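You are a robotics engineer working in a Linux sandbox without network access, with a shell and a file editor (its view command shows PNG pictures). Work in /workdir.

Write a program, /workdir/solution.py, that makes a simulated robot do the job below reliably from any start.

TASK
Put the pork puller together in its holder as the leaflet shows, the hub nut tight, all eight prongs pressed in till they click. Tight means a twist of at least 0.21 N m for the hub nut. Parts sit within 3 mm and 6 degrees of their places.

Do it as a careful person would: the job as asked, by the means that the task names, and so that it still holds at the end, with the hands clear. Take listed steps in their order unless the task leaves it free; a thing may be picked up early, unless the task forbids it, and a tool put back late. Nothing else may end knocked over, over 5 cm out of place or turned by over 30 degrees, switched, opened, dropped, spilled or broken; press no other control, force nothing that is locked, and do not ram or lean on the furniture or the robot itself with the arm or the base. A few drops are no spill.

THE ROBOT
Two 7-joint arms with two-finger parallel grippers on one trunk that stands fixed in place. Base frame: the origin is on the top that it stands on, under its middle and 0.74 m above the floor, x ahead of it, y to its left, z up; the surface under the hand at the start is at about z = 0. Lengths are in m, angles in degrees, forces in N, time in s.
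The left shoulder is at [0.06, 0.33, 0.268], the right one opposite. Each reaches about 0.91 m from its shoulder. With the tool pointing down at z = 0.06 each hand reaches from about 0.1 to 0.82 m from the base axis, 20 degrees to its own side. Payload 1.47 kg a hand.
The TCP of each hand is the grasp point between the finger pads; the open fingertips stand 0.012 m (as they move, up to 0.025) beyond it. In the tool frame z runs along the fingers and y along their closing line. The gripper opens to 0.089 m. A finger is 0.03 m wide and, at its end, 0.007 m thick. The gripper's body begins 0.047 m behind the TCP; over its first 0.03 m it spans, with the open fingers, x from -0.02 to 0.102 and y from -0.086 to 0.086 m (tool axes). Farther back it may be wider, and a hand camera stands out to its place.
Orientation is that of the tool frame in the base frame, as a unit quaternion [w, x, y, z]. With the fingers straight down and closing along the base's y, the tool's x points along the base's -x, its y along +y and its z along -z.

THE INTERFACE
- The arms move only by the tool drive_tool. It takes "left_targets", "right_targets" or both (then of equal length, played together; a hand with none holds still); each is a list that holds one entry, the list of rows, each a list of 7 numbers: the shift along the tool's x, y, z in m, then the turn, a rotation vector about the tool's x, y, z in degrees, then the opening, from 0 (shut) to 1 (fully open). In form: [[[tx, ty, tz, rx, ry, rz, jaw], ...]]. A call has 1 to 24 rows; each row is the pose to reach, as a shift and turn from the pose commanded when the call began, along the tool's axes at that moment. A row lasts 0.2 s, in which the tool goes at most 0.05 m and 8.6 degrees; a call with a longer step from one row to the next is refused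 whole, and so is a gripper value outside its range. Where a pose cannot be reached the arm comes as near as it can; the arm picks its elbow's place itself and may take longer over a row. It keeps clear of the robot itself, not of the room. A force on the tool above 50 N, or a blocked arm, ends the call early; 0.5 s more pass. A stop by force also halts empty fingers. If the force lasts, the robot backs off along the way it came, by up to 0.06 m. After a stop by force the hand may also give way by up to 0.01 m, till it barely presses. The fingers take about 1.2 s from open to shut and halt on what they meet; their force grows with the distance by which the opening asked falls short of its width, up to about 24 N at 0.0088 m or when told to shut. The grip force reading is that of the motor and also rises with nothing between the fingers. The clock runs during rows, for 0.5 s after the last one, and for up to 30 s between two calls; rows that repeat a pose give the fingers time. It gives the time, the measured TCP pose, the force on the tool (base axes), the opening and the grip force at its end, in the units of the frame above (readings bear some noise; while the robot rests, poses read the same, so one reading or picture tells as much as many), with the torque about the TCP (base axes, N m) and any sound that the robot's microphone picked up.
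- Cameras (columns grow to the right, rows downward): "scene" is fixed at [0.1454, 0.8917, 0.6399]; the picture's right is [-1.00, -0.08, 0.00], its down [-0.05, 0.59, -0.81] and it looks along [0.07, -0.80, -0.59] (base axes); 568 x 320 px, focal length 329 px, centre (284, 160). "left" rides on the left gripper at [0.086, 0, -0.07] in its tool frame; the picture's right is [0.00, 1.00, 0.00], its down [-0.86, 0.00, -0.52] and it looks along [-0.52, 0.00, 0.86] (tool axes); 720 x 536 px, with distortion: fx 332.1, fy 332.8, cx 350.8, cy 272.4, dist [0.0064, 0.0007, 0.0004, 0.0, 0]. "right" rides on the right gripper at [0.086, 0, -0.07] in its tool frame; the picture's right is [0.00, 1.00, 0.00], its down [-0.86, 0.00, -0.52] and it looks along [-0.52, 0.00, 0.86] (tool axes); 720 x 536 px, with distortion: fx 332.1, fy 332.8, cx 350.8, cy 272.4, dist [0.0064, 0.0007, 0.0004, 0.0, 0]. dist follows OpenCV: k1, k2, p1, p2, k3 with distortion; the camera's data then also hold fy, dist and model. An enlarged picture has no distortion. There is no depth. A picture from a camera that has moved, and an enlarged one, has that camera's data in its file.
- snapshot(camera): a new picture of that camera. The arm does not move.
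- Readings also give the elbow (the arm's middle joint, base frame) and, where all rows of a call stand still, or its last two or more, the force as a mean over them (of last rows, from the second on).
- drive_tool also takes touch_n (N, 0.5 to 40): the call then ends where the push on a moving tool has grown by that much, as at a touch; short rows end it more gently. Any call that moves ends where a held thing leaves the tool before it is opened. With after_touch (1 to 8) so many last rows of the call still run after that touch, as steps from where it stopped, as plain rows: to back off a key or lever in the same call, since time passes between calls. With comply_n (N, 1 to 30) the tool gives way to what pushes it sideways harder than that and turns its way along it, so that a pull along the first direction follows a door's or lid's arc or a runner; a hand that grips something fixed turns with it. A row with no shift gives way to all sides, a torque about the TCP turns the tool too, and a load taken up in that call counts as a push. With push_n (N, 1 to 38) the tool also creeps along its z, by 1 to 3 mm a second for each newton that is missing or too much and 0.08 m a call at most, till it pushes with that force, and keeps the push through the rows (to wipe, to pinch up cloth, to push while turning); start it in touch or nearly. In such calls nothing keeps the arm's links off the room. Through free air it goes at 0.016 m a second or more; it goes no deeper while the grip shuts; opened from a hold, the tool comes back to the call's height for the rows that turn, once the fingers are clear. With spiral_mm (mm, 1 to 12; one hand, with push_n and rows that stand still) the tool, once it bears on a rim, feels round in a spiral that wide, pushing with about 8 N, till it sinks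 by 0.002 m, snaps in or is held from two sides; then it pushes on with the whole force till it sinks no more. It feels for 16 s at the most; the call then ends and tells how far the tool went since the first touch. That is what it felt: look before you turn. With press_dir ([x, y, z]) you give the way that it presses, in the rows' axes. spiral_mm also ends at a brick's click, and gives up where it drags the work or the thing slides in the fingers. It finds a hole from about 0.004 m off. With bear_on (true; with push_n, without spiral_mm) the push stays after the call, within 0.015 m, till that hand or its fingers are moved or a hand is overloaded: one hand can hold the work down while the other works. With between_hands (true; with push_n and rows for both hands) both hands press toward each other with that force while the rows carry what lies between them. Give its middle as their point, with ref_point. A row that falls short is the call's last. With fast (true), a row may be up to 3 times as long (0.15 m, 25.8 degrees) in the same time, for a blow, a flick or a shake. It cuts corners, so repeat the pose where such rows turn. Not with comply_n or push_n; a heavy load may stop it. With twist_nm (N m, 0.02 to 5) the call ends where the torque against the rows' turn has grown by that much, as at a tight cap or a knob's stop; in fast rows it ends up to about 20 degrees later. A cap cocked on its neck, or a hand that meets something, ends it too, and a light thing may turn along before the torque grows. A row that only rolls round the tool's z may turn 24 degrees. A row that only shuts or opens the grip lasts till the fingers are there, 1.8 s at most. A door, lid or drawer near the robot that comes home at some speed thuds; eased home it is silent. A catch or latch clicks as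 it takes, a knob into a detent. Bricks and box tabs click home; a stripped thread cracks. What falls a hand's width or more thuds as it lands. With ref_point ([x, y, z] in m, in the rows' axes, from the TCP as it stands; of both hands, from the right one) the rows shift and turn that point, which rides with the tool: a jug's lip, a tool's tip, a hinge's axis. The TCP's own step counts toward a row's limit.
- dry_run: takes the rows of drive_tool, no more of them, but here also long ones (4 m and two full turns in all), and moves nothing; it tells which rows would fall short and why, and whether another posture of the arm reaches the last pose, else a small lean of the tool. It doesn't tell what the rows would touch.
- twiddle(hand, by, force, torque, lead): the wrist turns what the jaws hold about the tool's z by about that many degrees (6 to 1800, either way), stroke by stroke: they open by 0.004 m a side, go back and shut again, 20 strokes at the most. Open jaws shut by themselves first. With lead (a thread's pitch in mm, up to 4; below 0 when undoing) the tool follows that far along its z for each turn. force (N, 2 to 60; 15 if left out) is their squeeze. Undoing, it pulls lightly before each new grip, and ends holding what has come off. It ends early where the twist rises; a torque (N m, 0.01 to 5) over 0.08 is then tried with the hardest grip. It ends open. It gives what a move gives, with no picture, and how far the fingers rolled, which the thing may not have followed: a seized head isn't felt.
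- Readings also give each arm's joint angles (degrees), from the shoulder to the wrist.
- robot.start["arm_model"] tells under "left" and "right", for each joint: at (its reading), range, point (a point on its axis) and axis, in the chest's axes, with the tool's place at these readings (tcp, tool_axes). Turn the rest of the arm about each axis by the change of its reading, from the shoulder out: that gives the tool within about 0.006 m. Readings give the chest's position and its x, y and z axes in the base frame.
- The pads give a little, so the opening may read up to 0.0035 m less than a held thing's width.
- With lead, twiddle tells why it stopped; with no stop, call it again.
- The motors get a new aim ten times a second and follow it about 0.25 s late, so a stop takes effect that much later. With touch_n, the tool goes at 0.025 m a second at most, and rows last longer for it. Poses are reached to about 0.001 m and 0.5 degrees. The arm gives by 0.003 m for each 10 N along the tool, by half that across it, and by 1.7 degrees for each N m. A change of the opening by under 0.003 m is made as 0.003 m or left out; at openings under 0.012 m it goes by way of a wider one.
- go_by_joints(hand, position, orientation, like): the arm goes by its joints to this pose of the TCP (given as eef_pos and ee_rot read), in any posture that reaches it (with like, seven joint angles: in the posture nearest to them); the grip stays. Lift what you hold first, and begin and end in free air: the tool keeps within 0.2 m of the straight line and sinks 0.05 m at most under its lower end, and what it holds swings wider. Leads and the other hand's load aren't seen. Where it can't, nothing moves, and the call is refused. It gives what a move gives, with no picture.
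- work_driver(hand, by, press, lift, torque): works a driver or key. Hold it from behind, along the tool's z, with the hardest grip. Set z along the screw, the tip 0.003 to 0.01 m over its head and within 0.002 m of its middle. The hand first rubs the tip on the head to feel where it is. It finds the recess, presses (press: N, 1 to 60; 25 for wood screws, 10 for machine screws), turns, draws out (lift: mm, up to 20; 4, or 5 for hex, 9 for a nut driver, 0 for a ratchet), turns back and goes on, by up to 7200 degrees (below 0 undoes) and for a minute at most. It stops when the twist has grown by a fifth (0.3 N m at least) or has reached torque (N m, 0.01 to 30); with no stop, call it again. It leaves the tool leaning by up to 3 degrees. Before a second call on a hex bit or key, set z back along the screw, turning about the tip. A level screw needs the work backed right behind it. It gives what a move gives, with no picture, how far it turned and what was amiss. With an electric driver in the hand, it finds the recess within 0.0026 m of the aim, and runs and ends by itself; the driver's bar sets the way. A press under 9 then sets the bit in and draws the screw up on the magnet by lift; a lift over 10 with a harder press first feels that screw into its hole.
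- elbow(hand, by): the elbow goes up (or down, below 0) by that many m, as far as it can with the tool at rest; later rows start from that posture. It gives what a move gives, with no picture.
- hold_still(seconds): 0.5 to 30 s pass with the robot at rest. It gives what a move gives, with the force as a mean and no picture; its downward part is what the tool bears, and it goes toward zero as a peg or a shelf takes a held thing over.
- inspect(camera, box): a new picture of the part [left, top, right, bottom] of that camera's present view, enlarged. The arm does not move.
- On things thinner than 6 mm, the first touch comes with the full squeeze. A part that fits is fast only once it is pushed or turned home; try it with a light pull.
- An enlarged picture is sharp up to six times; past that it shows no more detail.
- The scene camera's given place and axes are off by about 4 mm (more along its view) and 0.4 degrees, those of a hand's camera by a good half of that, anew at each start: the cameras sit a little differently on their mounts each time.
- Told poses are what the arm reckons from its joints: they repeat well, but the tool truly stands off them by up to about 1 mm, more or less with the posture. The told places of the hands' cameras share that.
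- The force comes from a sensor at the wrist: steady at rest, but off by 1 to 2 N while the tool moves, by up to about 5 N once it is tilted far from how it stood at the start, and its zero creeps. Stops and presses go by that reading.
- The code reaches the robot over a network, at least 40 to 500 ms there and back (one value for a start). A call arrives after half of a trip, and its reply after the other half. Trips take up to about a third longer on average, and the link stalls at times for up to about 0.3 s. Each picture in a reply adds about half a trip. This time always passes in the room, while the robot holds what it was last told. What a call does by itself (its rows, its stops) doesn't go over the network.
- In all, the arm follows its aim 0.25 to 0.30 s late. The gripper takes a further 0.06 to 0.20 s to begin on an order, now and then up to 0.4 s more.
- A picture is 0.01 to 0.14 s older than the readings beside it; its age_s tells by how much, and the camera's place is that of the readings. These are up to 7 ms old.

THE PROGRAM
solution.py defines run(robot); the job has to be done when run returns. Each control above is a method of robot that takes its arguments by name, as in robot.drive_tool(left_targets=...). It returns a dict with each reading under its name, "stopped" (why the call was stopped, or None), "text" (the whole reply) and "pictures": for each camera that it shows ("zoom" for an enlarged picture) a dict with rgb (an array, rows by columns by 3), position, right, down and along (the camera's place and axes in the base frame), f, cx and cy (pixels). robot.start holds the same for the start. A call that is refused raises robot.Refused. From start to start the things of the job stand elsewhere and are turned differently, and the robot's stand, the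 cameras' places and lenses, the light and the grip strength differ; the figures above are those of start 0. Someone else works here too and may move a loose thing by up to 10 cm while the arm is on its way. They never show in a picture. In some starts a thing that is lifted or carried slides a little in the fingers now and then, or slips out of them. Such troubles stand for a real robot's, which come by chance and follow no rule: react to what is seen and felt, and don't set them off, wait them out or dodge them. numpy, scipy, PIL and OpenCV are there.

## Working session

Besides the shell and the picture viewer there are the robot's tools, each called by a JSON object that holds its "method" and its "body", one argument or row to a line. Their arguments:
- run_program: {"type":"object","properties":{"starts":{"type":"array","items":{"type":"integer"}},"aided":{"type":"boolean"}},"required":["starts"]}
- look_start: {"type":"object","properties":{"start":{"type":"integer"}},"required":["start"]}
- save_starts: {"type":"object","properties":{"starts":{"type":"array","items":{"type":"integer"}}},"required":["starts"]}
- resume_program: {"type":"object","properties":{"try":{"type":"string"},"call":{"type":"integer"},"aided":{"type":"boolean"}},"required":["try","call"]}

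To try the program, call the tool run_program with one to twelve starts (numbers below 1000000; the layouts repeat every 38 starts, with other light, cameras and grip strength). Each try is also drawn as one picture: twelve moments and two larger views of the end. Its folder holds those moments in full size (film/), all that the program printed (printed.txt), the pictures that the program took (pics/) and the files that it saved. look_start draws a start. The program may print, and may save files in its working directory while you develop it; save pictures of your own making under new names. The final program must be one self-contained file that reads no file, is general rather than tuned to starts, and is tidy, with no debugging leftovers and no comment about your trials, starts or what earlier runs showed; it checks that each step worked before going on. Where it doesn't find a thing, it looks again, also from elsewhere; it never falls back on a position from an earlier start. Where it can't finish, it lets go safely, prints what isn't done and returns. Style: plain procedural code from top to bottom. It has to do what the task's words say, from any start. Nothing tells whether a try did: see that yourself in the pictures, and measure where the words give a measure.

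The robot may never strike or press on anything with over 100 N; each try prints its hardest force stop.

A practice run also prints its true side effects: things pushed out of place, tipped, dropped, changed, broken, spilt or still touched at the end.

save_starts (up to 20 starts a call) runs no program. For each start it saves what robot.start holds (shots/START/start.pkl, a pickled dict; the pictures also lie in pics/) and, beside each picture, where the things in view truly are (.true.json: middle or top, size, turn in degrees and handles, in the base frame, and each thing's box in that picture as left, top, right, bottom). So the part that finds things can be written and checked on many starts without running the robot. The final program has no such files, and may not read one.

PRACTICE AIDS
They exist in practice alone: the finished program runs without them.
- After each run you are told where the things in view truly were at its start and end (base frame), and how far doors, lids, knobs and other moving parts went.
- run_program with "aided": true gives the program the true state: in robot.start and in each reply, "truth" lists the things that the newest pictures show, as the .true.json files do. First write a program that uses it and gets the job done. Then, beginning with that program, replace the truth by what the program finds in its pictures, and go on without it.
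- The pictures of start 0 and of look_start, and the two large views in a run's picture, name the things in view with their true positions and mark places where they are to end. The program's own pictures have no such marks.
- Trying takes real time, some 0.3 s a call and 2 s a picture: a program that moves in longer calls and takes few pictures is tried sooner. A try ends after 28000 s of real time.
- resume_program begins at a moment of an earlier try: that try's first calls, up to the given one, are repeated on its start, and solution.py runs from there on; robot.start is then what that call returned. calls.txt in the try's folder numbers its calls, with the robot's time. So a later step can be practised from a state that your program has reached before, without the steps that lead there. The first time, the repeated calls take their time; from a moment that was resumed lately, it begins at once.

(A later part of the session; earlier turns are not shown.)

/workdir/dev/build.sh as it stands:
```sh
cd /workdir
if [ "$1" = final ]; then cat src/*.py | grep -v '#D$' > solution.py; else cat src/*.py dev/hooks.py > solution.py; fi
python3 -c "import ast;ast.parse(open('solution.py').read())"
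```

{"method": "run_program", "body": {
  "starts": [421,434,440,442,443,444,445,448,449,450,451,452]
}}

```text
start 421: the program ran to its end; ended at 918 s after 473 calls; force stops 0; side effects: none; picture: runs/053_start421/film.png
truly, at the start (base frame, m): drive shaft middle [0.392, 0.004, 0.092], turned -113.0 degrees; splash guard middle [0.276, 0.343, 0.011], turned -90.0 degrees; spacer sleeve middle [0.392, 0.36, 0.018], turned -156.0 degrees; prong disc middle [0.146, 0.59, 0.012], turned -132.0 degrees; hub nut middle [0.406, 0.128, 0.009], turned -59.0 degrees; long prong middle [0.395, -0.067, 0.054], turned -113.0 degrees; long prong middle [0.377, -0.112, 0.054], turned -113.0 degrees; long prong middle [0.358, -0.156, 0.054], turned -113.0 degrees; long prong middle [0.34, -0.2, 0.054], turned -113.0 degrees; short prong middle [0.34, -0.044, 0.043], turned -113.0 degrees; short prong middle [0.321, -0.089, 0.043], turned -113.0 degrees; drying rack middle [0.353, -0.09, 0.022], turned -113.0 degrees; leaflet middle [0.612, 0.233, 0.133], turned -88.0 degrees
truly, at the end (base frame, m): drive shaft middle [0.27, 0.15, 0.094], turned -91.0 degrees; splash guard middle [0.27, 0.15, 0.085], turned -92.0 degrees; spacer sleeve middle [0.27, 0.15, 0.114], turned -158.0 degrees; prong disc middle [0.27, 0.15, 0.144], turned 89.0 degrees; hub nut middle [0.27, 0.15, 0.165], turned -77.0 degrees; long prong middle [0.326, 0.149, 0.177], turned -46.0 degrees; long prong middle [0.271, 0.206, 0.177], turned -46.0 degrees; long prong middle [0.214, 0.151, 0.177], turned -135.0 degrees; long prong middle [0.269, 0.094, 0.177], turned 172.0 degrees; short prong middle [0.298, 0.177, 0.166], turned 12.0 degrees; short prong middle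 [0.243, 0.178, 0.166], turned -136.0 degrees; short prong middle [0.242, 0.123, 0.166], turned -46.0 degrees; short prong middle [0.297, 0.122, 0.166], turned -135.0 degrees
Setback: the long prong 4 does not go in
The pork puller is together: nut tight, eight prongs clicked in.

start 434: the program ran to its end; ended at 956 s after 459 calls; force stops 0; side effects: none; picture: runs/053_start434/film.png
truly, at the start (base frame, m): drive shaft middle [0.229, 0.04, 0.092], turned -111.0 degrees; splash guard middle [0.256, 0.423, 0.011], turned 6.0 degrees; spacer sleeve middle [0.578, 0.574, 0.018], turned -107.0 degrees; prong disc middle [0.368, 0.715, 0.012], turned 66.0 degrees; hub nut middle [0.382, 0.227, 0.009], turned 58.0 degrees; long prong middle [0.234, -0.032, 0.054], turned -111.0 degrees; long prong middle [0.216, -0.077, 0.054], turned -111.0 degrees; long prong middle [0.199, -0.121, 0.054], turned -111.0 degrees; long prong middle [0.182, -0.166, 0.054], turned -111.0 degrees; short prong middle [0.178, -0.01, 0.043], turned -111.0 degrees; short prong middle [0.16, -0.055, 0.043], turned -111.0 degrees; short prong middle [0.143, -0.1, 0.043], turned -111.0 degrees; short prong middle [0.126, -0.144, 0.043], turned -111.0 degrees; drying rack middle [0.192, -0.056, 0.022], turned -111.0 degrees; leaflet middle [0.591, 0.31, 0.133], turned -93.0 degrees
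truly, at the end (base frame, m): drive shaft middle [0.27, 0.25, 0.094], turned -2.0 degrees; splash guard middle [0.27, 0.249, 0.085], turned 10.0 degrees; spacer sleeve middle [0.27, 0.25, 0.114], turned 70.0 degrees; prong disc middle [0.271, 0.25, 0.144], turned -1.0 degrees; hub nut middle [0.27, 0.25, 0.165], turned 84.0 degrees; long prong middle [0.327, 0.249, 0.177], turned -58.0 degrees; long prong middle [0.272, 0.306, 0.177], turned -46.0 degrees; long prong middle [0.215, 0.251, 0.177], turned 13.0 degrees; long prong middle [0.269, 0.194, 0.177], turned -127.0 degrees; short prong middle [0.299, 0.277, 0.166], turned 9.0 degrees; short prong middle [0.244, 0.278, 0.166], turned -136.0 degrees; short prong middle [0.242, 0.223, 0.166], turned -47.0 degrees; short prong middle [0.298, 0.222, 0.166], turned 180.0 degrees
The pork puller is together: nut tight, eight prongs clicked in.

start 440: the program ran to its end; ended at 769 s after 430 calls; force stops 0; side effects: none; picture: runs/053_start440/film.png
truly, at the start (base frame, m): drive shaft middle [0.194, 0.03, 0.092], turned -61.0 degrees; splash guard middle [0.24, 0.431, 0.011], turned 19.0 degrees; spacer sleeve middle [0.39, 0.537, 0.018], turned -2.0 degrees; prong disc middle [0.16, 0.639, 0.012], turned 119.0 degrees; hub nut middle [0.373, 0.296, 0.009], turned -44.0 degrees; long prong middle [0.252, -0.012, 0.054], turned -61.0 degrees; long prong middle [0.275, -0.054, 0.054], turned -61.0 degrees; long prong middle [0.299, -0.096, 0.054], turned -61.0 degrees; long prong middle [0.322, -0.138, 0.054], turned -61.0 degrees; short prong middle [0.199, -0.041, 0.043], turned -61.0 degrees; short prong middle [0.223, -0.083, 0.043], turned -61.0 degrees; short prong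 middle [0.246, -0.125, 0.043], turned -61.0 degrees; short prong middle [0.27, -0.167, 0.043], turned -61.0 degrees; leaflet middle [0.586, 0.184, 0.133], turned -102.0 degrees; drying rack middle [0.244, -0.059, 0.022], turned -61.0 degrees
truly, at the end (base frame, m): drive shaft middle [0.27, 0.25, 0.094], turned 0.0 degrees; splash guard middle [0.27, 0.25, 0.085], turned 19.0 degrees; spacer sleeve middle [0.27, 0.25, 0.114], turned -2.0 degrees; prong disc middle [0.27, 0.25, 0.144], turned 0.0 degrees; hub nut middle [0.27, 0.25, 0.165], turned -62.0 degrees; long prong middle [0.326, 0.251, 0.177], turned 54.0 degrees; long prong middle [0.27, 0.306, 0.177], turned -45.0 degrees; long prong middle [0.214, 0.25, 0.177], turned -15.0 degrees; long prong middle [0.27, 0.194, 0.177], turned -75.0 degrees; short prong middle [0.298, 0.278, 0.166], turned 14.0 degrees; short prong middle [0.243, 0.278, 0.166], turned 30.0 degrees; short prong middle [0.243, 0.223, 0.166], turned -45.0 degrees; short prong middle [0.298, 0.223, 0.166], turned 15.0 degrees
The pork puller is together: nut tight, eight prongs clicked in.

start 442: the program ran to its end; ended at 973 s after 517 calls; force stops 0; side effects: none; picture: runs/053_start442/film.png
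truly, at the start (base frame, m): drive shaft middle [0.377, -0.244, 0.092], turned -111.0 degrees; splash guard middle [0.255, 0.152, 0.011], turned 27.0 degrees; spacer sleeve middle [0.545, 0.36, 0.018], turned 143.0 degrees; prong disc middle [0.29, 0.372, 0.012], turned -98.0 degrees; hub nut middle [0.421, 0.29, 0.009], turned 116.0 degrees; long prong middle [0.382, -0.315, 0.054], turned -111.0 degrees; long prong middle [0.364, -0.36, 0.054], turned -111.0 degrees; long prong middle [0.347, -0.405, 0.054], turned -111.0 degrees; long prong middle [0.329, -0.45, 0.054], turned -111.0 degrees; short prong middle [0.326, -0.294, 0.043], turned -111.0 degrees; short prong middle [0.308, -0.338, 0.043], turned -111.0 degrees; short prong middle [0.291, -0.383, 0.043], turned -111.0 degrees; short prong middle [0.273, -0.428, 0.043], turned -111.0 degrees; leaflet middle [0.583, -0.058, 0.133], turned -84.0 degrees; drying rack middle [0.34, -0.34, 0.022], turned -111.0 degrees
truly, at the end (base frame, m): drive shaft middle [0.27, -0.05, 0.094], turned 0.0 degrees; splash guard middle [0.27, -0.05, 0.085], turned 27.0 degrees; spacer sleeve middle [0.27, -0.05, 0.114], turned 83.0 degrees; prong disc middle [0.27, -0.05, 0.144], turned 179.0 degrees; hub nut middle [0.27, -0.05, 0.165], turned 101.0 degrees; long prong middle [0.326, -0.05, 0.177], turned -122.0 degrees; long prong middle [0.27, 0.006, 0.177], turned -30.0 degrees; long prong middle [0.214, -0.049, 0.177], turned -121.0 degrees; long prong middle [0.269, -0.106, 0.177], turned -26.0 degrees; short prong middle [0.298, -0.022, 0.166], turned -3.0 degrees; short prong middle [0.242, -0.022, 0.166], turned 44.0 degrees; short prong middle [0.242, -0.077, 0.166], turned -46.0 degrees; short prong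 middle [0.297, -0.078, 0.166], turned -136.0 degrees
Setback: the guard is not where it was
Setback: the long prong 4 does not go in
The pork puller is together: nut tight, eight prongs clicked in.

start 443: the program ran to its end; ended at 892 s after 455 calls; force stops 0; side effects: none; picture: runs/053_start443/film.png
truly, at the start (base frame, m): drive shaft middle [0.183, 0.0, 0.092], turned -91.0 degrees; splash guard middle [0.303, 0.355, 0.011], turned -108.0 degrees; spacer sleeve middle [0.493, 0.413, 0.018], turned 35.0 degrees; hub nut middle [0.456, 0.518, 0.009], turned 20.0 degrees; long prong middle [0.211, -0.065, 0.054], turned -91.0 degrees; long prong middle [0.21, -0.113, 0.054], turned -91.0 degrees; long prong middle [0.209, -0.161, 0.054], turned -91.0 degrees; short prong middle [0.151, -0.064, 0.043], turned -91.0 degrees; short prong middle [0.15, -0.112, 0.043], turned -91.0 degrees; short prong middle [0.149, -0.16, 0.043], turned -91.0 degrees; leaflet middle [0.564, 0.151, 0.133], turned -90.0 degrees; drying rack middle [0.181, -0.102, 0.022], turned -91.0 degrees
truly, at the end (base frame, m): drive shaft middle [0.27, 0.15, 0.094], turned 0.0 degrees; splash guard middle [0.27, 0.15, 0.085], turned -113.0 degrees; spacer sleeve middle [0.27, 0.15, 0.114], turned -131.0 degrees; prong disc middle [0.27, 0.149, 0.144], turned 89.0 degrees; hub nut middle [0.27, 0.15, 0.165], turned -4.0 degrees; long prong middle [0.326, 0.149, 0.177], turned 45.0 degrees; long prong middle [0.271, 0.205, 0.177], turned -46.0 degrees; long prong middle [0.214, 0.15, 0.177], turned 0.0 degrees; long prong middle [0.269, 0.093, 0.177], turned -91.0 degrees; short prong middle [0.298, 0.177, 0.166], turned 12.0 degrees; short prong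 middle [0.243, 0.177, 0.166], turned -112.0 degrees; short prong middle [0.242, 0.122, 0.166], turned -150.0 degrees; short prong middle [0.297, 0.122, 0.166], turned 103.0 degrees
Setback: the disc is not where it was
The pork puller is together: nut tight, eight prongs clicked in.

start 444: the program ran to its end; ended at 807 s after 444 calls; force stops 0; side effects: none; picture: runs/053_start444/film.png
truly, at the start (base frame, m): drive shaft middle [0.279, -0.233, 0.092], turned -62.0 degrees; splash guard middle [0.257, 0.135, 0.011], turned 176.0 degrees; spacer sleeve middle [0.421, 0.253, 0.018], turned 129.0 degrees; prong disc middle [0.222, 0.388, 0.012], turned -132.0 degrees; hub nut middle [0.525, 0.347, 0.009], turned 98.0 degrees; long prong middle [0.336, -0.276, 0.054], turned -62.0 degrees; long prong middle [0.359, -0.318, 0.054], turned -62.0 degrees; long prong middle [0.382, -0.361, 0.054], turned -62.0 degrees; long prong middle [0.404, -0.403, 0.054], turned -62.0 degrees; short prong middle [0.283, -0.305, 0.043], turned -62.0 degrees; short prong middle [0.306, -0.347, 0.043], turned -62.0 degrees; short prong middle [0.329, -0.389, 0.043], turned -62.0 degrees; short prong middle [0.352, -0.431, 0.043], turned -62.0 degrees; drying rack middle [0.328, -0.323, 0.022], turned -62.0 degrees; leaflet middle [0.583, 0.073, 0.133], turned -81.0 degrees
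truly, at the end (base frame, m): drive shaft middle [0.27, -0.05, 0.094], turned 0.0 degrees; splash guard middle [0.27, -0.05, 0.085], turned 173.0 degrees; spacer sleeve middle [0.27, -0.05, 0.114], turned -5.0 degrees; prong disc middle [0.27, -0.05, 0.144], turned 180.0 degrees; hub nut middle [0.27, -0.05, 0.165], turned -102.0 degrees; long prong middle [0.326, -0.05, 0.177], turned 30.0 degrees; long prong middle [0.27, 0.006, 0.177], turned 105.0 degrees; long prong middle [0.214, -0.049, 0.177], turned 45.0 degrees; long prong middle [0.27, -0.106, 0.177], turned 44.0 degrees; short prong middle [0.298, -0.022, 0.166], turned -167.0 degrees; short prong middle [0.243, -0.022, 0.166], turned 45.0 degrees; short prong middle [0.242, -0.077, 0.166], turned -45.0 degrees; short prong middle [0.297, -0.077, 0.166], turned -137.0 degrees
The pork puller is together: nut tight, eight prongs clicked in.

start 445: the program ran to its end; ended at 822 s after 433 calls; force stops 0; side effects: none; picture: runs/053_start445/film.png
truly, at the start (base frame, m): drive shaft middle [0.267, -0.06, 0.092], turned -115.0 degrees; splash guard middle [0.251, 0.303, 0.011], turned -175.0 degrees; spacer sleeve middle [0.373, 0.351, 0.018], turned 85.0 degrees; prong disc middle [0.217, 0.483, 0.012], turned 96.0 degrees; hub nut middle [0.412, 0.075, 0.009], turned 71.0 degrees; long prong middle [0.266, -0.131, 0.054], turned -115.0 degrees; long prong middle [0.246, -0.175, 0.054], turned -115.0 degrees; long prong middle [0.205, -0.262, 0.054], turned -115.0 degrees; leaflet middle [0.572, 0.29, 0.133], turned -84.0 degrees; drying rack middle [0.223, -0.153, 0.022], turned -115.0 degrees
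truly, at the end (base frame, m): drive shaft middle [0.27, 0.15, 0.094], turned -90.0 degrees; splash guard middle [0.27, 0.15, 0.085], turned -172.0 degrees; spacer sleeve middle [0.27, 0.15, 0.114], turned 85.0 degrees; prong disc middle [0.27, 0.15, 0.144], turned 0.0 degrees; hub nut middle [0.27, 0.15, 0.165], turned 53.0 degrees; long prong middle [0.326, 0.151, 0.177], turned -45.0 degrees; long prong middle [0.27, 0.206, 0.177], turned -58.0 degrees; long prong middle [0.214, 0.15, 0.177], turned -135.0 degrees; long prong middle [0.27, 0.094, 0.177], turned -105.0 degrees; short prong middle [0.298, 0.178, 0.166], turned 178.0 degrees; short prong middle [0.242, 0.178, 0.166], turned -134.0 degrees; short prong middle [0.243, 0.123, 0.166], turned -165.0 degrees; short prong middle [0.298, 0.123, 0.166], turned 90.0 degrees
The pork puller is together: nut tight, eight prongs clicked in.

start 448: the program ran to its end; ended at 874 s after 423 calls; force stops 0; side effects: none; picture: runs/053_start448/film.png
truly, at the start (base frame, m): drive shaft middle [0.372, -0.203, 0.092], turned -118.0 degrees; splash guard middle [0.223, 0.121, 0.011], turned 122.0 degrees; spacer sleeve middle [0.43, 0.041, 0.018], turned 53.0 degrees; prong disc middle [0.341, 0.382, 0.012], turned -148.0 degrees; hub nut middle [0.4, 0.197, 0.009], turned -26.0 degrees; long prong middle [0.369, -0.274, 0.054], turned -118.0 degrees; long prong middle [0.347, -0.317, 0.054], turned -118.0 degrees; long prong middle [0.324, -0.36, 0.054], turned -118.0 degrees; long prong middle [0.302, -0.402, 0.054], turned -118.0 degrees; short prong middle [0.316, -0.247, 0.043], turned -118.0 degrees; short prong middle [0.293, -0.289, 0.043], turned -118.0 degrees; short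 prong middle [0.271, -0.332, 0.043], turned -118.0 degrees; short prong middle [0.249, -0.374, 0.043], turned -118.0 degrees; drying rack middle [0.325, -0.294, 0.022], turned -118.0 degrees; leaflet middle [0.586, -0.06, 0.133], turned -87.0 degrees
truly, at the end (base frame, m): drive shaft middle [0.27, -0.05, 0.094], turned 0.0 degrees; splash guard middle [0.27, -0.05, 0.085], turned 123.0 degrees; spacer sleeve middle [0.27, -0.05, 0.114], turned 54.0 degrees; prong disc middle [0.27, -0.05, 0.144], turned 90.0 degrees; hub nut middle [0.27, -0.05, 0.165], turned -45.0 degrees; long prong middle [0.326, -0.05, 0.177], turned -136.0 degrees; long prong middle [0.27, 0.006, 0.177], turned -45.0 degrees; long prong middle [0.214, -0.05, 0.177], turned -121.0 degrees; long prong middle [0.27, -0.106, 0.177], turned 15.0 degrees; short prong middle [0.298, -0.022, 0.166], turned -168.0 degrees; short prong middle [0.243, -0.022, 0.166], turned 45.0 degrees; short prong middle [0.243, -0.077, 0.166], turned -46.0 degrees; short prong middle [0.298, -0.078, 0.166], turned -149.0 degrees
The pork puller is together: nut tight, eight prongs clicked in.

start 449: the program ran to its end; ended at 778 s after 426 calls; force stops 0; side effects: none; picture: runs/053_start449/film.png
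truly, at the start (base frame, m): drive shaft middle [0.207, 0.122, 0.092], turned -99.0 degrees; splash guard middle [0.392, 0.381, 0.011], turned -7.0 degrees; spacer sleeve middle [0.359, 0.626, 0.018], turned -80.0 degrees; prong disc middle [0.131, 0.674, 0.012], turned 113.0 degrees; hub nut middle [0.383, 0.551, 0.009], turned 26.0 degrees; long prong middle [0.226, 0.053, 0.054], turned -99.0 degrees; long prong middle [0.218, 0.006, 0.054], turned -99.0 degrees; long prong middle [0.211, -0.041, 0.054], turned -99.0 degrees; leaflet middle [0.616, 0.313, 0.133], turned -94.0 degrees; drying rack middle [0.191, 0.021, 0.022], turned -99.0 degrees
truly, at the end (base frame, m): drive shaft middle [0.27, 0.25, 0.094], turned 0.0 degrees; splash guard middle [0.27, 0.25, 0.085], turned -67.0 degrees; spacer sleeve middle [0.27, 0.25, 0.114], turned 144.0 degrees; prong disc middle [0.271, 0.25, 0.144], turned 0.0 degrees; hub nut middle [0.27, 0.25, 0.165], turned 11.0 degrees; long prong middle [0.327, 0.25, 0.177], turned 46.0 degrees; long prong middle [0.27, 0.306, 0.177], turned -45.0 degrees; long prong middle [0.215, 0.25, 0.177], turned -14.0 degrees; long prong middle [0.271, 0.194, 0.177], turned -45.0 degrees; short prong middle [0.298, 0.278, 0.166], turned 14.0 degrees; short prong middle [0.243, 0.278, 0.166], turned -136.0 degrees; short prong middle [0.243, 0.222, 0.166], turned -45.0 degrees; short prong middle [0.298, 0.223, 0.166], turned -135.0 degrees
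The pork puller is together: nut tight, eight prongs clicked in.

start 450: the program ran to its end; ended at 849 s after 450 calls; force stops 0; side effects: none; picture: runs/053_start450/film.png
truly, at the start (base frame, m): drive shaft middle [0.206, 0.023, 0.092], turned -111.0 degrees; splash guard middle [0.251, 0.35, 0.011], turned -87.0 degrees; spacer sleeve middle [0.443, 0.375, 0.018], turned 18.0 degrees; prong disc middle [0.249, 0.528, 0.012], turned -91.0 degrees; hub nut middle [0.44, 0.49, 0.009], turned 47.0 degrees; long prong middle [0.211, -0.049, 0.054], turned -111.0 degrees; long prong middle [0.193, -0.094, 0.054], turned -111.0 degrees; long prong middle [0.176, -0.138, 0.054], turned -111.0 degrees; long prong middle [0.158, -0.183, 0.054], turned -111.0 degrees; short prong middle [0.155, -0.027, 0.043], turned -111.0 degrees; short prong middle [0.137, -0.072, 0.043], turned -111.0 degrees; short prong middle [0.12, -0.116, 0.043], turned -111.0 degrees; short prong middle [0.102, -0.161, 0.043], turned -111.0 degrees; leaflet middle [0.605, 0.136, 0.133], turned -82.0 degrees
truly, at the end (base frame, m): drive shaft middle [0.27, 0.15, 0.094], turned -90.0 degrees; splash guard middle [0.27, 0.15, 0.085], turned -87.0 degrees; spacer sleeve middle [0.27, 0.149, 0.114], turned -42.0 degrees; prong disc middle [0.27, 0.15, 0.144], turned 180.0 degrees; hub nut middle [0.27, 0.15, 0.165], turned -154.0 degrees; long prong middle [0.326, 0.15, 0.177], turned -45.0 degrees; long prong middle [0.27, 0.206, 0.177], turned -60.0 degrees; long prong middle [0.214, 0.15, 0.177], turned -135.0 degrees; long prong middle [0.27, 0.094, 0.177], turned -121.0 degrees; short prong middle [0.298, 0.177, 0.166], turned 10.0 degrees; short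 prong middle [0.243, 0.177, 0.166], turned -135.0 degrees; short prong middle [0.243, 0.122, 0.166], turned 149.0 degrees; short prong middle [0.298, 0.122, 0.166], turned 120.0 degrees
Setback: the nut is not where it was
The pork puller is together: nut tight, eight prongs clicked in.

start 451: the program ran to its end; ended at 967 s after 465 calls; force stops 0; side effects: none; picture: runs/053_start451/film.png
truly, at the start (base frame, m): drive shaft middle [0.216, -0.242, 0.092], turned -71.0 degrees; splash guard middle [0.227, 0.149, 0.011], turned 162.0 degrees; spacer sleeve middle [0.407, 0.097, 0.018], turned 152.0 degrees; long prong middle [0.265, -0.293, 0.054], turned -71.0 degrees; long prong middle [0.281, -0.339, 0.054], turned -71.0 degrees; long prong middle [0.296, -0.384, 0.054], turned -71.0 degrees; long prong middle [0.312, -0.43, 0.054], turned -71.0 degrees; short prong middle [0.209, -0.313, 0.043], turned -71.0 degrees; short prong middle [0.224, -0.358, 0.043], turned -71.0 degrees; short prong middle [0.24, -0.404, 0.043], turned -71.0 degrees; short prong middle [0.255, -0.449, 0.043], turned -71.0 degrees; leaflet middle [0.607, 0.035, 0.133], turned -95.0 degrees; drying rack middle [0.249, -0.339, 0.022], turned -71.0 degrees
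truly, at the end (base frame, m): drive shaft middle [0.27, -0.05, 0.094], turned 0.0 degrees; splash guard middle [0.27, -0.05, 0.085], turned 164.0 degrees; spacer sleeve middle [0.271, -0.05, 0.114], turned 98.0 degrees; prong disc middle [0.27, -0.05, 0.144], turned 91.0 degrees; hub nut middle [0.27, -0.05, 0.165], turned 160.0 degrees; long prong middle [0.326, -0.049, 0.177], turned 31.0 degrees; long prong middle [0.269, 0.006, 0.177], turned 106.0 degrees; long prong middle [0.214, -0.05, 0.177], turned 45.0 degrees; long prong middle [0.271, -0.106, 0.177], turned 75.0 degrees; short prong middle [0.297, -0.022, 0.166], turned -33.0 degrees; short prong middle [0.242, -0.023, 0.166], turned 30.0 degrees; short prong middle [0.243, -0.078, 0.166], turned -45.0 degrees; short prong middle [0.298, -0.077, 0.166], turned 25.0 degrees
Setback: the disc slipped out of the fingers
The pork puller is together: nut tight, eight prongs clicked in.

start 452: the program ran to its end; ended at 799 s after 428 calls; force stops 0; side effects: none; picture: runs/053_start452/film.png
truly, at the start (base frame, m): drive shaft middle [0.234, -0.407, 0.092], turned -99.0 degrees; splash guard middle [0.25, -0.021, 0.011], turned 114.0 degrees; spacer sleeve middle [0.449, 0.107, 0.018], turned 53.0 degrees; prong disc middle [0.215, 0.199, 0.012], turned 52.0 degrees; hub nut middle [0.395, 0.116, 0.009], turned -175.0 degrees; long prong middle [0.254, -0.476, 0.054], turned -99.0 degrees; long prong middle [0.247, -0.524, 0.054], turned -99.0 degrees; long prong middle [0.239, -0.571, 0.054], turned -99.0 degrees; long prong middle [0.232, -0.619, 0.054], turned -99.0 degrees; short prong middle [0.195, -0.467, 0.043], turned -99.0 degrees; short prong middle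 [0.187, -0.515, 0.043], turned -99.0 degrees; short prong middle [0.18, -0.562, 0.043], turned -99.0 degrees; short prong middle [0.173, -0.609, 0.043], turned -99.0 degrees; leaflet middle [0.551, -0.255, 0.133], turned -99.0 degrees; drying rack middle [0.219, -0.509, 0.022], turned -99.0 degrees
truly, at the end (base frame, m): drive shaft middle [0.27, -0.2, 0.094], turned 0.0 degrees; splash guard middle [0.27, -0.2, 0.085], turned 112.0 degrees; spacer sleeve middle [0.27, -0.2, 0.114], turned 54.0 degrees; prong disc middle [0.271, -0.2, 0.144], turned 90.0 degrees; hub nut middle [0.27, -0.2, 0.165], turned 168.0 degrees; long prong middle [0.327, -0.2, 0.177], turned -46.0 degrees; long prong middle [0.271, -0.144, 0.177], turned 75.0 degrees; long prong middle [0.215, -0.2, 0.177], turned 44.0 degrees; long prong middle [0.27, -0.256, 0.177], turned 75.0 degrees; short prong middle [0.298, -0.173, 0.166], turned -33.0 degrees; short prong middle [0.243, -0.172, 0.166], turned 55.0 degrees; short prong middle [0.243, -0.227, 0.166], turned -46.0 degrees; short prong middle [0.298, -0.228, 0.166], turned -135.0 degrees; drying rack middle [0.217, -0.508, 0.022], turned -99.0 degrees; peg board middle [0.325, 0.825, 0.015], turned -90.0 degrees
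The pork puller is together: nut tight, eight prongs clicked in.
```

View /workdir/runs/053_start421/film.png

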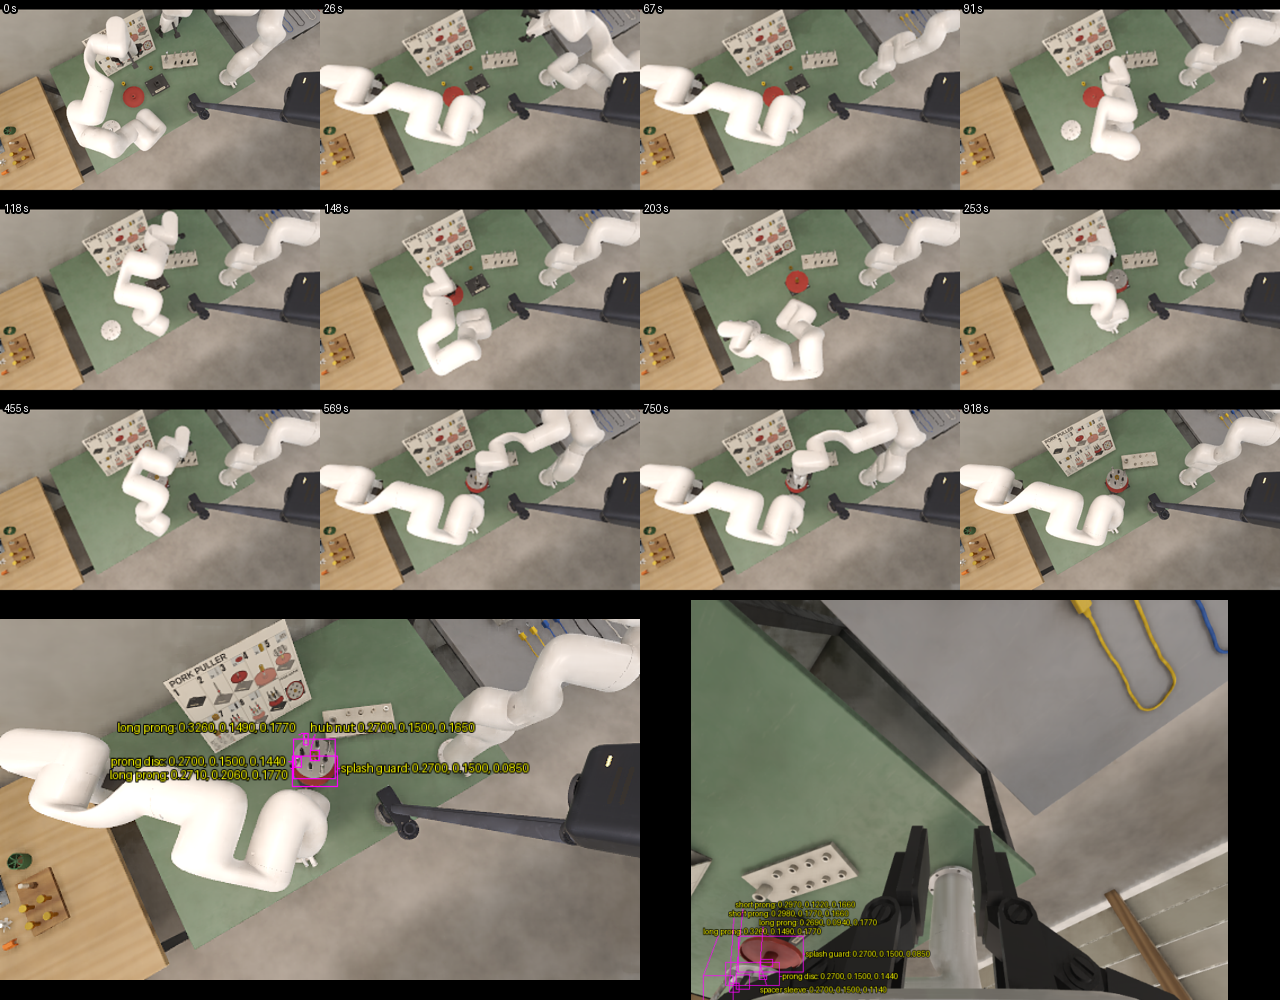

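```bash
cd /workdir; ls runs/053_start421; tail -n 75 runs/053_start421/calls.txt | cut -c1-260
```

```text
calls.txt
film
film.png
pics
printed.txt
solution.py
399 746.6 s drive_tool
400 747.6 s drive_tool
401 748.7 s dry_run
402 748.8 s dry_run
403 749.8 s drive_tool
404 754.1 s drive_tool
405 754.2 s inspect
406 755.4 s drive_tool
407 758.9 s drive_tool
408 758.9 s inspect
409 760.6 s drive_tool
410 762.9 s drive_tool
411 764.7 s drive_tool
412 764.8 s inspect
413 765.3 s dry_run
414 768.5 s drive_tool
415 768.6 s inspect
416 770.7 s drive_tool
417 772.2 s drive_tool
418 773.9 s drive_tool
419 778.1 s drive_tool
420 779.8 s drive_tool
421 796.6 s drive_tool
422 797.6 s drive_tool
423 797.7 s inspect
424 799.8 s drive_tool
425 801.4 s drive_tool
426 803.0 s drive_tool
427 807.2 s drive_tool
428 808.9 s drive_tool
429 826.1 s drive_tool
430 827.2 s drive_tool
431 827.3 s inspect
432 829.4 s drive_tool
433 830.2 s drive_tool
434 831.8 s drive_tool
435 833.4 s drive_tool
436 837.6 s drive_tool
437 839.3 s drive_tool
438 856.3 s drive_tool
439 857.4 s drive_tool
440 857.6 s dry_run
441 861.0 s drive_tool
442 863.1 s drive_tool
443 864.3 s drive_tool
444 865.4 s drive_tool
445 868.4 s drive_tool
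446 869.4 s dry_run
447 869.5 s dry_run
448 871.8 s drive_tool
449 871.9 s inspect
450 873.0 s drive_tool
451 873.8 s drive_tool
452 877.3 s drive_tool
453 877.4 s inspect
454 879.2 s drive_tool
455 881.4 s drive_tool
456 883.2 s drive_tool
457 883.3 s inspect
458 883.8 s dry_run
459 889.3 s drive_tool
460 891.6 s drive_tool
461 891.7 s inspect
462 893.8 s drive_tool
463 895.4 s drive_tool
464 897.0 s drive_tool
465 901.3 s drive_tool
466 902.9 s drive_tool
467 903.8 s drive_tool
468 905.0 s drive_tool
469 906.2 s drive_tool
470 909.2 s drive_tool
471 914.7 s drive_tool
472 916.4 s drive_tool
473 917.9 s go_by_joints
```

```bash
cd /workdir && tail -n 75 runs/053_start442/calls.txt | cut -c1-260
```

```text
443 812.0 s drive_tool
444 812.0 s inspect
445 813.2 s drive_tool
446 814.0 s drive_tool
447 814.9 s drive_tool
448 818.3 s drive_tool
449 818.4 s inspect
450 819.5 s drive_tool
451 820.9 s drive_tool
452 823.1 s drive_tool
453 824.9 s drive_tool
454 825.0 s inspect
455 825.4 s dry_run
456 829.8 s drive_tool
457 829.9 s inspect
458 832.0 s drive_tool
459 832.8 s drive_tool
460 834.3 s drive_tool
461 835.9 s drive_tool
462 840.2 s drive_tool
463 841.8 s drive_tool
464 859.0 s drive_tool
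465 860.0 s drive_tool
466 860.1 s inspect
467 862.2 s drive_tool
468 863.0 s drive_tool
469 863.8 s drive_tool
470 865.4 s drive_tool
471 867.1 s drive_tool
472 871.3 s drive_tool
473 872.9 s drive_tool
474 890.0 s drive_tool
475 891.0 s drive_tool
476 891.0 s inspect
477 893.1 s drive_tool
478 894.7 s drive_tool
479 896.3 s drive_tool
480 900.5 s drive_tool
481 902.2 s drive_tool
482 919.4 s drive_tool
483 920.4 s drive_tool
484 920.6 s dry_run
485 925.3 s drive_tool
486 927.0 s drive_tool
487 928.2 s drive_tool
488 929.2 s drive_tool
489 932.3 s drive_tool
490 933.2 s dry_run
491 933.3 s dry_run
492 935.5 s drive_tool
493 935.6 s inspect
494 936.6 s drive_tool
495 937.4 s drive_tool
496 940.9 s drive_tool
497 940.9 s inspect
498 942.5 s drive_tool
499 944.8 s drive_tool
500 946.6 s drive_tool
501 946.6 s inspect
502 947.0 s dry_run
503 951.5 s drive_tool
504 951.5 s inspect
505 953.6 s drive_tool
506 954.4 s drive_tool
507 955.2 s drive_tool
508 956.1 s drive_tool
509 957.6 s drive_tool
510 959.2 s drive_tool
511 960.8 s drive_tool
512 961.7 s drive_tool
513 962.9 s drive_tool
514 963.9 s drive_tool
515 967.0 s drive_tool
516 971.3 s drive_tool
517 972.6 s go_by_joints
```

```bash
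cd /workdir && ls runs/053_start421/pics | grep png | tail -n 14; ls runs/053_start442/pics | grep png | tail -n 14; cat dev/res2.sh; cat dev/hooks.py | head -120
```

```text
422_zoom.png
426_zoom.png
431_zoom.png
435_zoom.png
448_zoom.png
451_zoom.png
455_zoom.png
458_zoom.png
467_zoom.png
475_zoom.png
494_zoom.png
498_zoom.png
502_zoom.png
507_zoom.png
459_zoom.png
465_zoom.png
469_zoom.png
473_zoom.png
489_zoom.png
494_zoom.png
499_zoom.png
502_zoom.png
512_zoom.png
523_zoom.png
540_zoom.png
545_zoom.png
549_zoom.png
552_zoom.png
# sh dev/res2.sh RUN:STATE ...   (several resume states in one build; stops after that part)
cd /workdir; sh dev/build.sh
python3 - "$@" <<'PY'
import sys,glob,pickle,base64,re
D={}
for a in sys.argv[1:]:
    r,n=a.split(':'); f=glob.glob(f'runs/{r}*/state{int(n):02d}.pkl')[0]; b=open(f,'rb').read(); c,s=pickle.loads(b)
    last=re.search(r'=== (.*) state%02d'%int(n),open(f.rsplit('/',1)[0]+'/log.txt').read()).group(1)
    D[s['reading']['time_s']]=(base64.b64encode(b),last); print(f,'call',c,last,s['reading']['time_s'])
open('solution.py','a').write(f"\nDBG.resume = {D!r}\nDBG.limit = 1200\n")
PY


# ==== development only
import pickle, time, os
np.set_printoptions(precision=2, suppress=True, linewidth=170)
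DBG = SimpleNamespace(n=0, f=open('log.txt', 'w'), truth=[], pics=0, calls=0, dumps=0, resume=None, drop=[], last=None, seed=0, searches=0, span=(0.05, 1), skip=False, t0=time.time(), limit=2600, flip=False)
TNAME = dict(shaft='drive shaft', guard='splash guard', sleeve='spacer sleeve', disc='prong disc', nut='hub nut')
def log(s):
    DBG.f.write(f"[{job.reading['time_s']:.0f}] {s}\n"); DBG.f.flush()
_print = print
def print(s, *a):
    if not s.startswith('Setback'): _print(s, *a)
def show(p): return f"({p[0][0]*1e3:.1f} {p[0][1]*1e3:.1f} {p[0][2]*1e3:.1f} y{yaw_of(p):.1f} t{tilt_of(p):.1f})"
def log_reply(r):
    for l in r['text'].split('\n'):
        if l.startswith(('heard', 'stopped')) and 'as much as was asked' not in l: log('   ! ' + l[:200])
def log_drive(hand, aim, error, twist, n, options):
    r = job.reading
    log(f"      . {hand[0]} n{n} {show(measured(hand))} err {error*1e3} {twist} F{np.array(r[hand+'_ft_force'])} o{opening_of(hand)*1e3:.1f} J{np.array(r[hand+'_joint angles']).astype(int)} {'STOP' if r['stopped'] else ''}")
def log_slide(old, new, frame, merit):
    d = (to_base(new, to_local(old, frame[0])) - frame[0]) @ frame[1]
    log(f"   slide {d*1e3} {turn_of(new[1] @ old[1].T) @ frame[1]} q{merit:.2f}")
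def plan_text(name, plan):
    t = chain(inverse(job.poses[name]), plan.tool); j = arm_posture(plan.hand, stacked([plan.tool, plan.at_seat]))[0]
    return f"cost {plan.cost:.1f} {plan.hand} w{plan.width/MM:.0f} o{plan.opening/MM:.0f} lean {np.degrees(np.arccos(np.clip(-t[1][2,2],-1,1)))*-np.sign(t[1][2,0]):.0f} at {(t[0]+t[1][:,2]*0.025)[2]/MM:.0f} tilt {180-tilt_of(plan.tool):.0f}"
def log_plan(name, seat, plan, count, n): log(f'plan {name} {"seat" if seat else "aside"} {plan_text(name, plan)} no {count} of {n}')
def log_truth(tag, hand, name):
    mine = chain(measured(hand), job.grip) if job.held else job.poses[name]
    c = to_base(mine, UP * height_of(name) / 2)
    T = [t for t in DBG.truth if t['name'] == TNAME.get(name, name[:-2])]
    if T:
        t = min(T, key=lambda t: length(c - t['centre']))
        log(f"   truth {tag} {name}: mine-true {(c - t['centre'])*1e3} yaw {yaw_of(mine):.1f}/{t['yaw']} tilt {tilt_of(mine):.1f}/{t['tilt']}")
_make_view, _fit, _run = make_view, fit, run
def make_view(hand, picture):
    v = _make_view(hand, picture); DBG.pics += 1; v.index = DBG.pics
    cv2.imwrite(f'view{v.index:03d}.png', v.rgb[..., ::-1])
    pickle.dump({k: getattr(v, k) for k in ('pose', 'focal', 'bulge', 'centre', 'screens')}, open(f'view{v.index:03d}.pkl', 'wb'))
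    return v
def fit(views, shape, pose, spread, search=None, frame=None, others=()):
    p, q = _fit(views, shape, pose, spread, search, frame, others)
    if not hasattr(views[0], 'masks'):
        name = next((k for k, s in SHAPES.items() if s is shape), 'rack+'); DBG.n += 1
        log(f"   fit#{DBG.n} v{views[0].index} {name} {show(p)} moved {(p[0]-pose[0])*1e3} q{q:.2f}")
        pickle.dump(dict(view=views[0].index, name=name, args=(shape, pose, spread, search, frame, others), result=(p, q)), open(f'fit{DBG.n:03d}.pkl', 'wb'))
    return p, q
class Spy:
    def __init__(s, r): s.r = r; s.start = r.start; s.Refused = r.Refused
    def __getattr__(s, k):
        def call(**kw):
            DBG.calls += 1
            out = getattr(s.r, k)(**kw)
            if k in ('inspect', 'snapshot') and out.get('truth'):
                t = out['truth']; DBG.truth = t['things'] if isinstance(t, dict) else t
            return out
        return call
def dump(tag):
    DBG.dumps += 1
    state = {k: v for k, v in vars(job).items() if k not in ('robot', 'reading')}
    state['reading'] = {k: v for k, v in job.reading.items() if k not in ('pictures', 'truth')}
    pickle.dump((DBG.calls, state), open(f'state{DBG.dumps:02d}.pkl', 'wb'))
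    log(f'=== {tag} state{DBG.dumps:02d} call {DBG.calls}')
_fit_part, _begin = fit_part, begin
class Enough(Exception): pass
def fit_part(name):
    if DBG.last and STEPS.index(name) > STEPS.index(DBG.last): raise Enough
    if time.time() - DBG.t0 > DBG.limit: log('TIME LIMIT'); raise Enough
    dump(name); _fit_part(name)
def log_search(name, views, place):
    DBG.searches += 1
    pickle.dump(dict(name=name, views=[v.index for v in views], place=place, poses=job.poses, last=job.lost[name][0], seat=seat_of(name), truth=DBG.truth), open(f'search{DBG.searches:02d}.pkl', 'wb'))
    log(f'search{DBG.searches:02d} {name} round {place/MM} views {[v.index for v in views]} truth ' + str([(np.array(t['centre'])/MM, t['tilt'], t['yaw']) for t in DBG.truth if t['name'] == TNAME.get(name, name[:-2])
        and all(length(ends_of(o, p).mean(0) - t['centre']) > 0.009 for o, p in job.poses.items() if o in PRONGS)]))
_travel = travel
def travel(hand, goal):
    if job.held in DBG.drop:
        DBG.drop.remove(job.held)
        rng = np.random.default_rng(DBG.seed + STEPS.index(job.held) * 10007 + int(abs(job.robot.start['left_eef_pos'][0]) * 1e4))
        path = in_rows(job.aim[hand], clear_route(hand, goal))
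        k = int(rng.uniform(*DBG.span) * len(path))
        if k > 18: drive(hand, path[:k - 18]); path, k = path[k - 18:], 18
        rows = rows_for(hand, in_rows(job.aim[hand], path)[:k + 3])
        for row in rows[hand + '_targets'][0][k:]: row[6] = (job.width + 0.012) / FULL_OPENING
        note_reply(job.robot.drive_tool(**rows)); job.aim[hand] = measured(hand)
        log(f'DROP {job.held} at row {k} of {len(path)} {show(measured(hand))}')
        drive_rows = rows_for(hand, [job.aim[hand]]); note_reply(job.robot.drive_tool(**drive_rows))
        check_hold(hand)
    _travel(hand, goal)
def begin(robot):
    if DBG.resume is None: return _begin(robot)
    import base64
    if isinstance(DBG.resume, dict):
        DBG.resume, DBG.last = min(DBG.resume.items(), key=lambda e: abs(e[0] - robot.start['time_s']))[1]
    DBG.calls, state = pickle.loads(base64.b64decode(DBG.resume))
    job.goal, job.lost, job.trips = None, {}, 0
    job.sides = state['poses']['holder'][0][1] + np.array([-0.65, 0.65])
    vars(job).update(state); job.robot = robot
    job.mishaps = [m for m in job.mishaps if len(m) == 2]
_get_ready = get_ready
def get_ready():
    if DBG.resume is None: _get_ready()
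_make_room = make_room
def make_room(name):
    if DBG.resume is None: _make_room(name)
_persist, _note_loss = persist, note_loss
def note_loss(name, pose, place):
    _note_loss(name, pose, place)
    if DBG.skip: del job.lost[name][1][16:]
def persist(tries, action, *arguments):
    if not (DBG.skip and action is fit_part and arguments[0] in PRONGS): return _persist(tries, action, *arguments)
    ok = _persist(8, action, *arguments)
    log(f'OUTCOME {arguments[0]} {"ok" if ok else "GAVE UP"}')
    if not ok and job.held: _persist(2, lay_aside, job.hand)
    return True
def run(robot):
    t = time.time()
    try: _run(Spy(robot))
    except Enough: leave()
    except Exception as e:
        import traceback; log('CRASH ' + traceback.format_exc()); print('CRASH', repr(e))
```

```bash
cd /workdir && python3 - <<'EOF'
from PIL import Image, ImageDraw
def sheet(run, names, out):
    ims=[Image.open(f'runs/{run}/pics/{n}_zoom.png').convert('RGB') for n in names]
    w,h=560,417
    S=Image.new('RGB',(w*3,h*2))
    for i,(n,im) in enumerate(zip(names,ims)):
        im=im.resize((w,h)); ImageDraw.Draw(im).text((5,5),str(n),fill=(255,255,0)); S.paste(im,((i%3)*w,(i//3)*h))
    S.save(out)
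sheet('053_start421',[451,455,458,467,475,507],'/tmp/s421.png')
sheet('053_start442',[499,502,512,523,549,552],'/tmp/s442.png')
EOF
```

```text
(no output)
```

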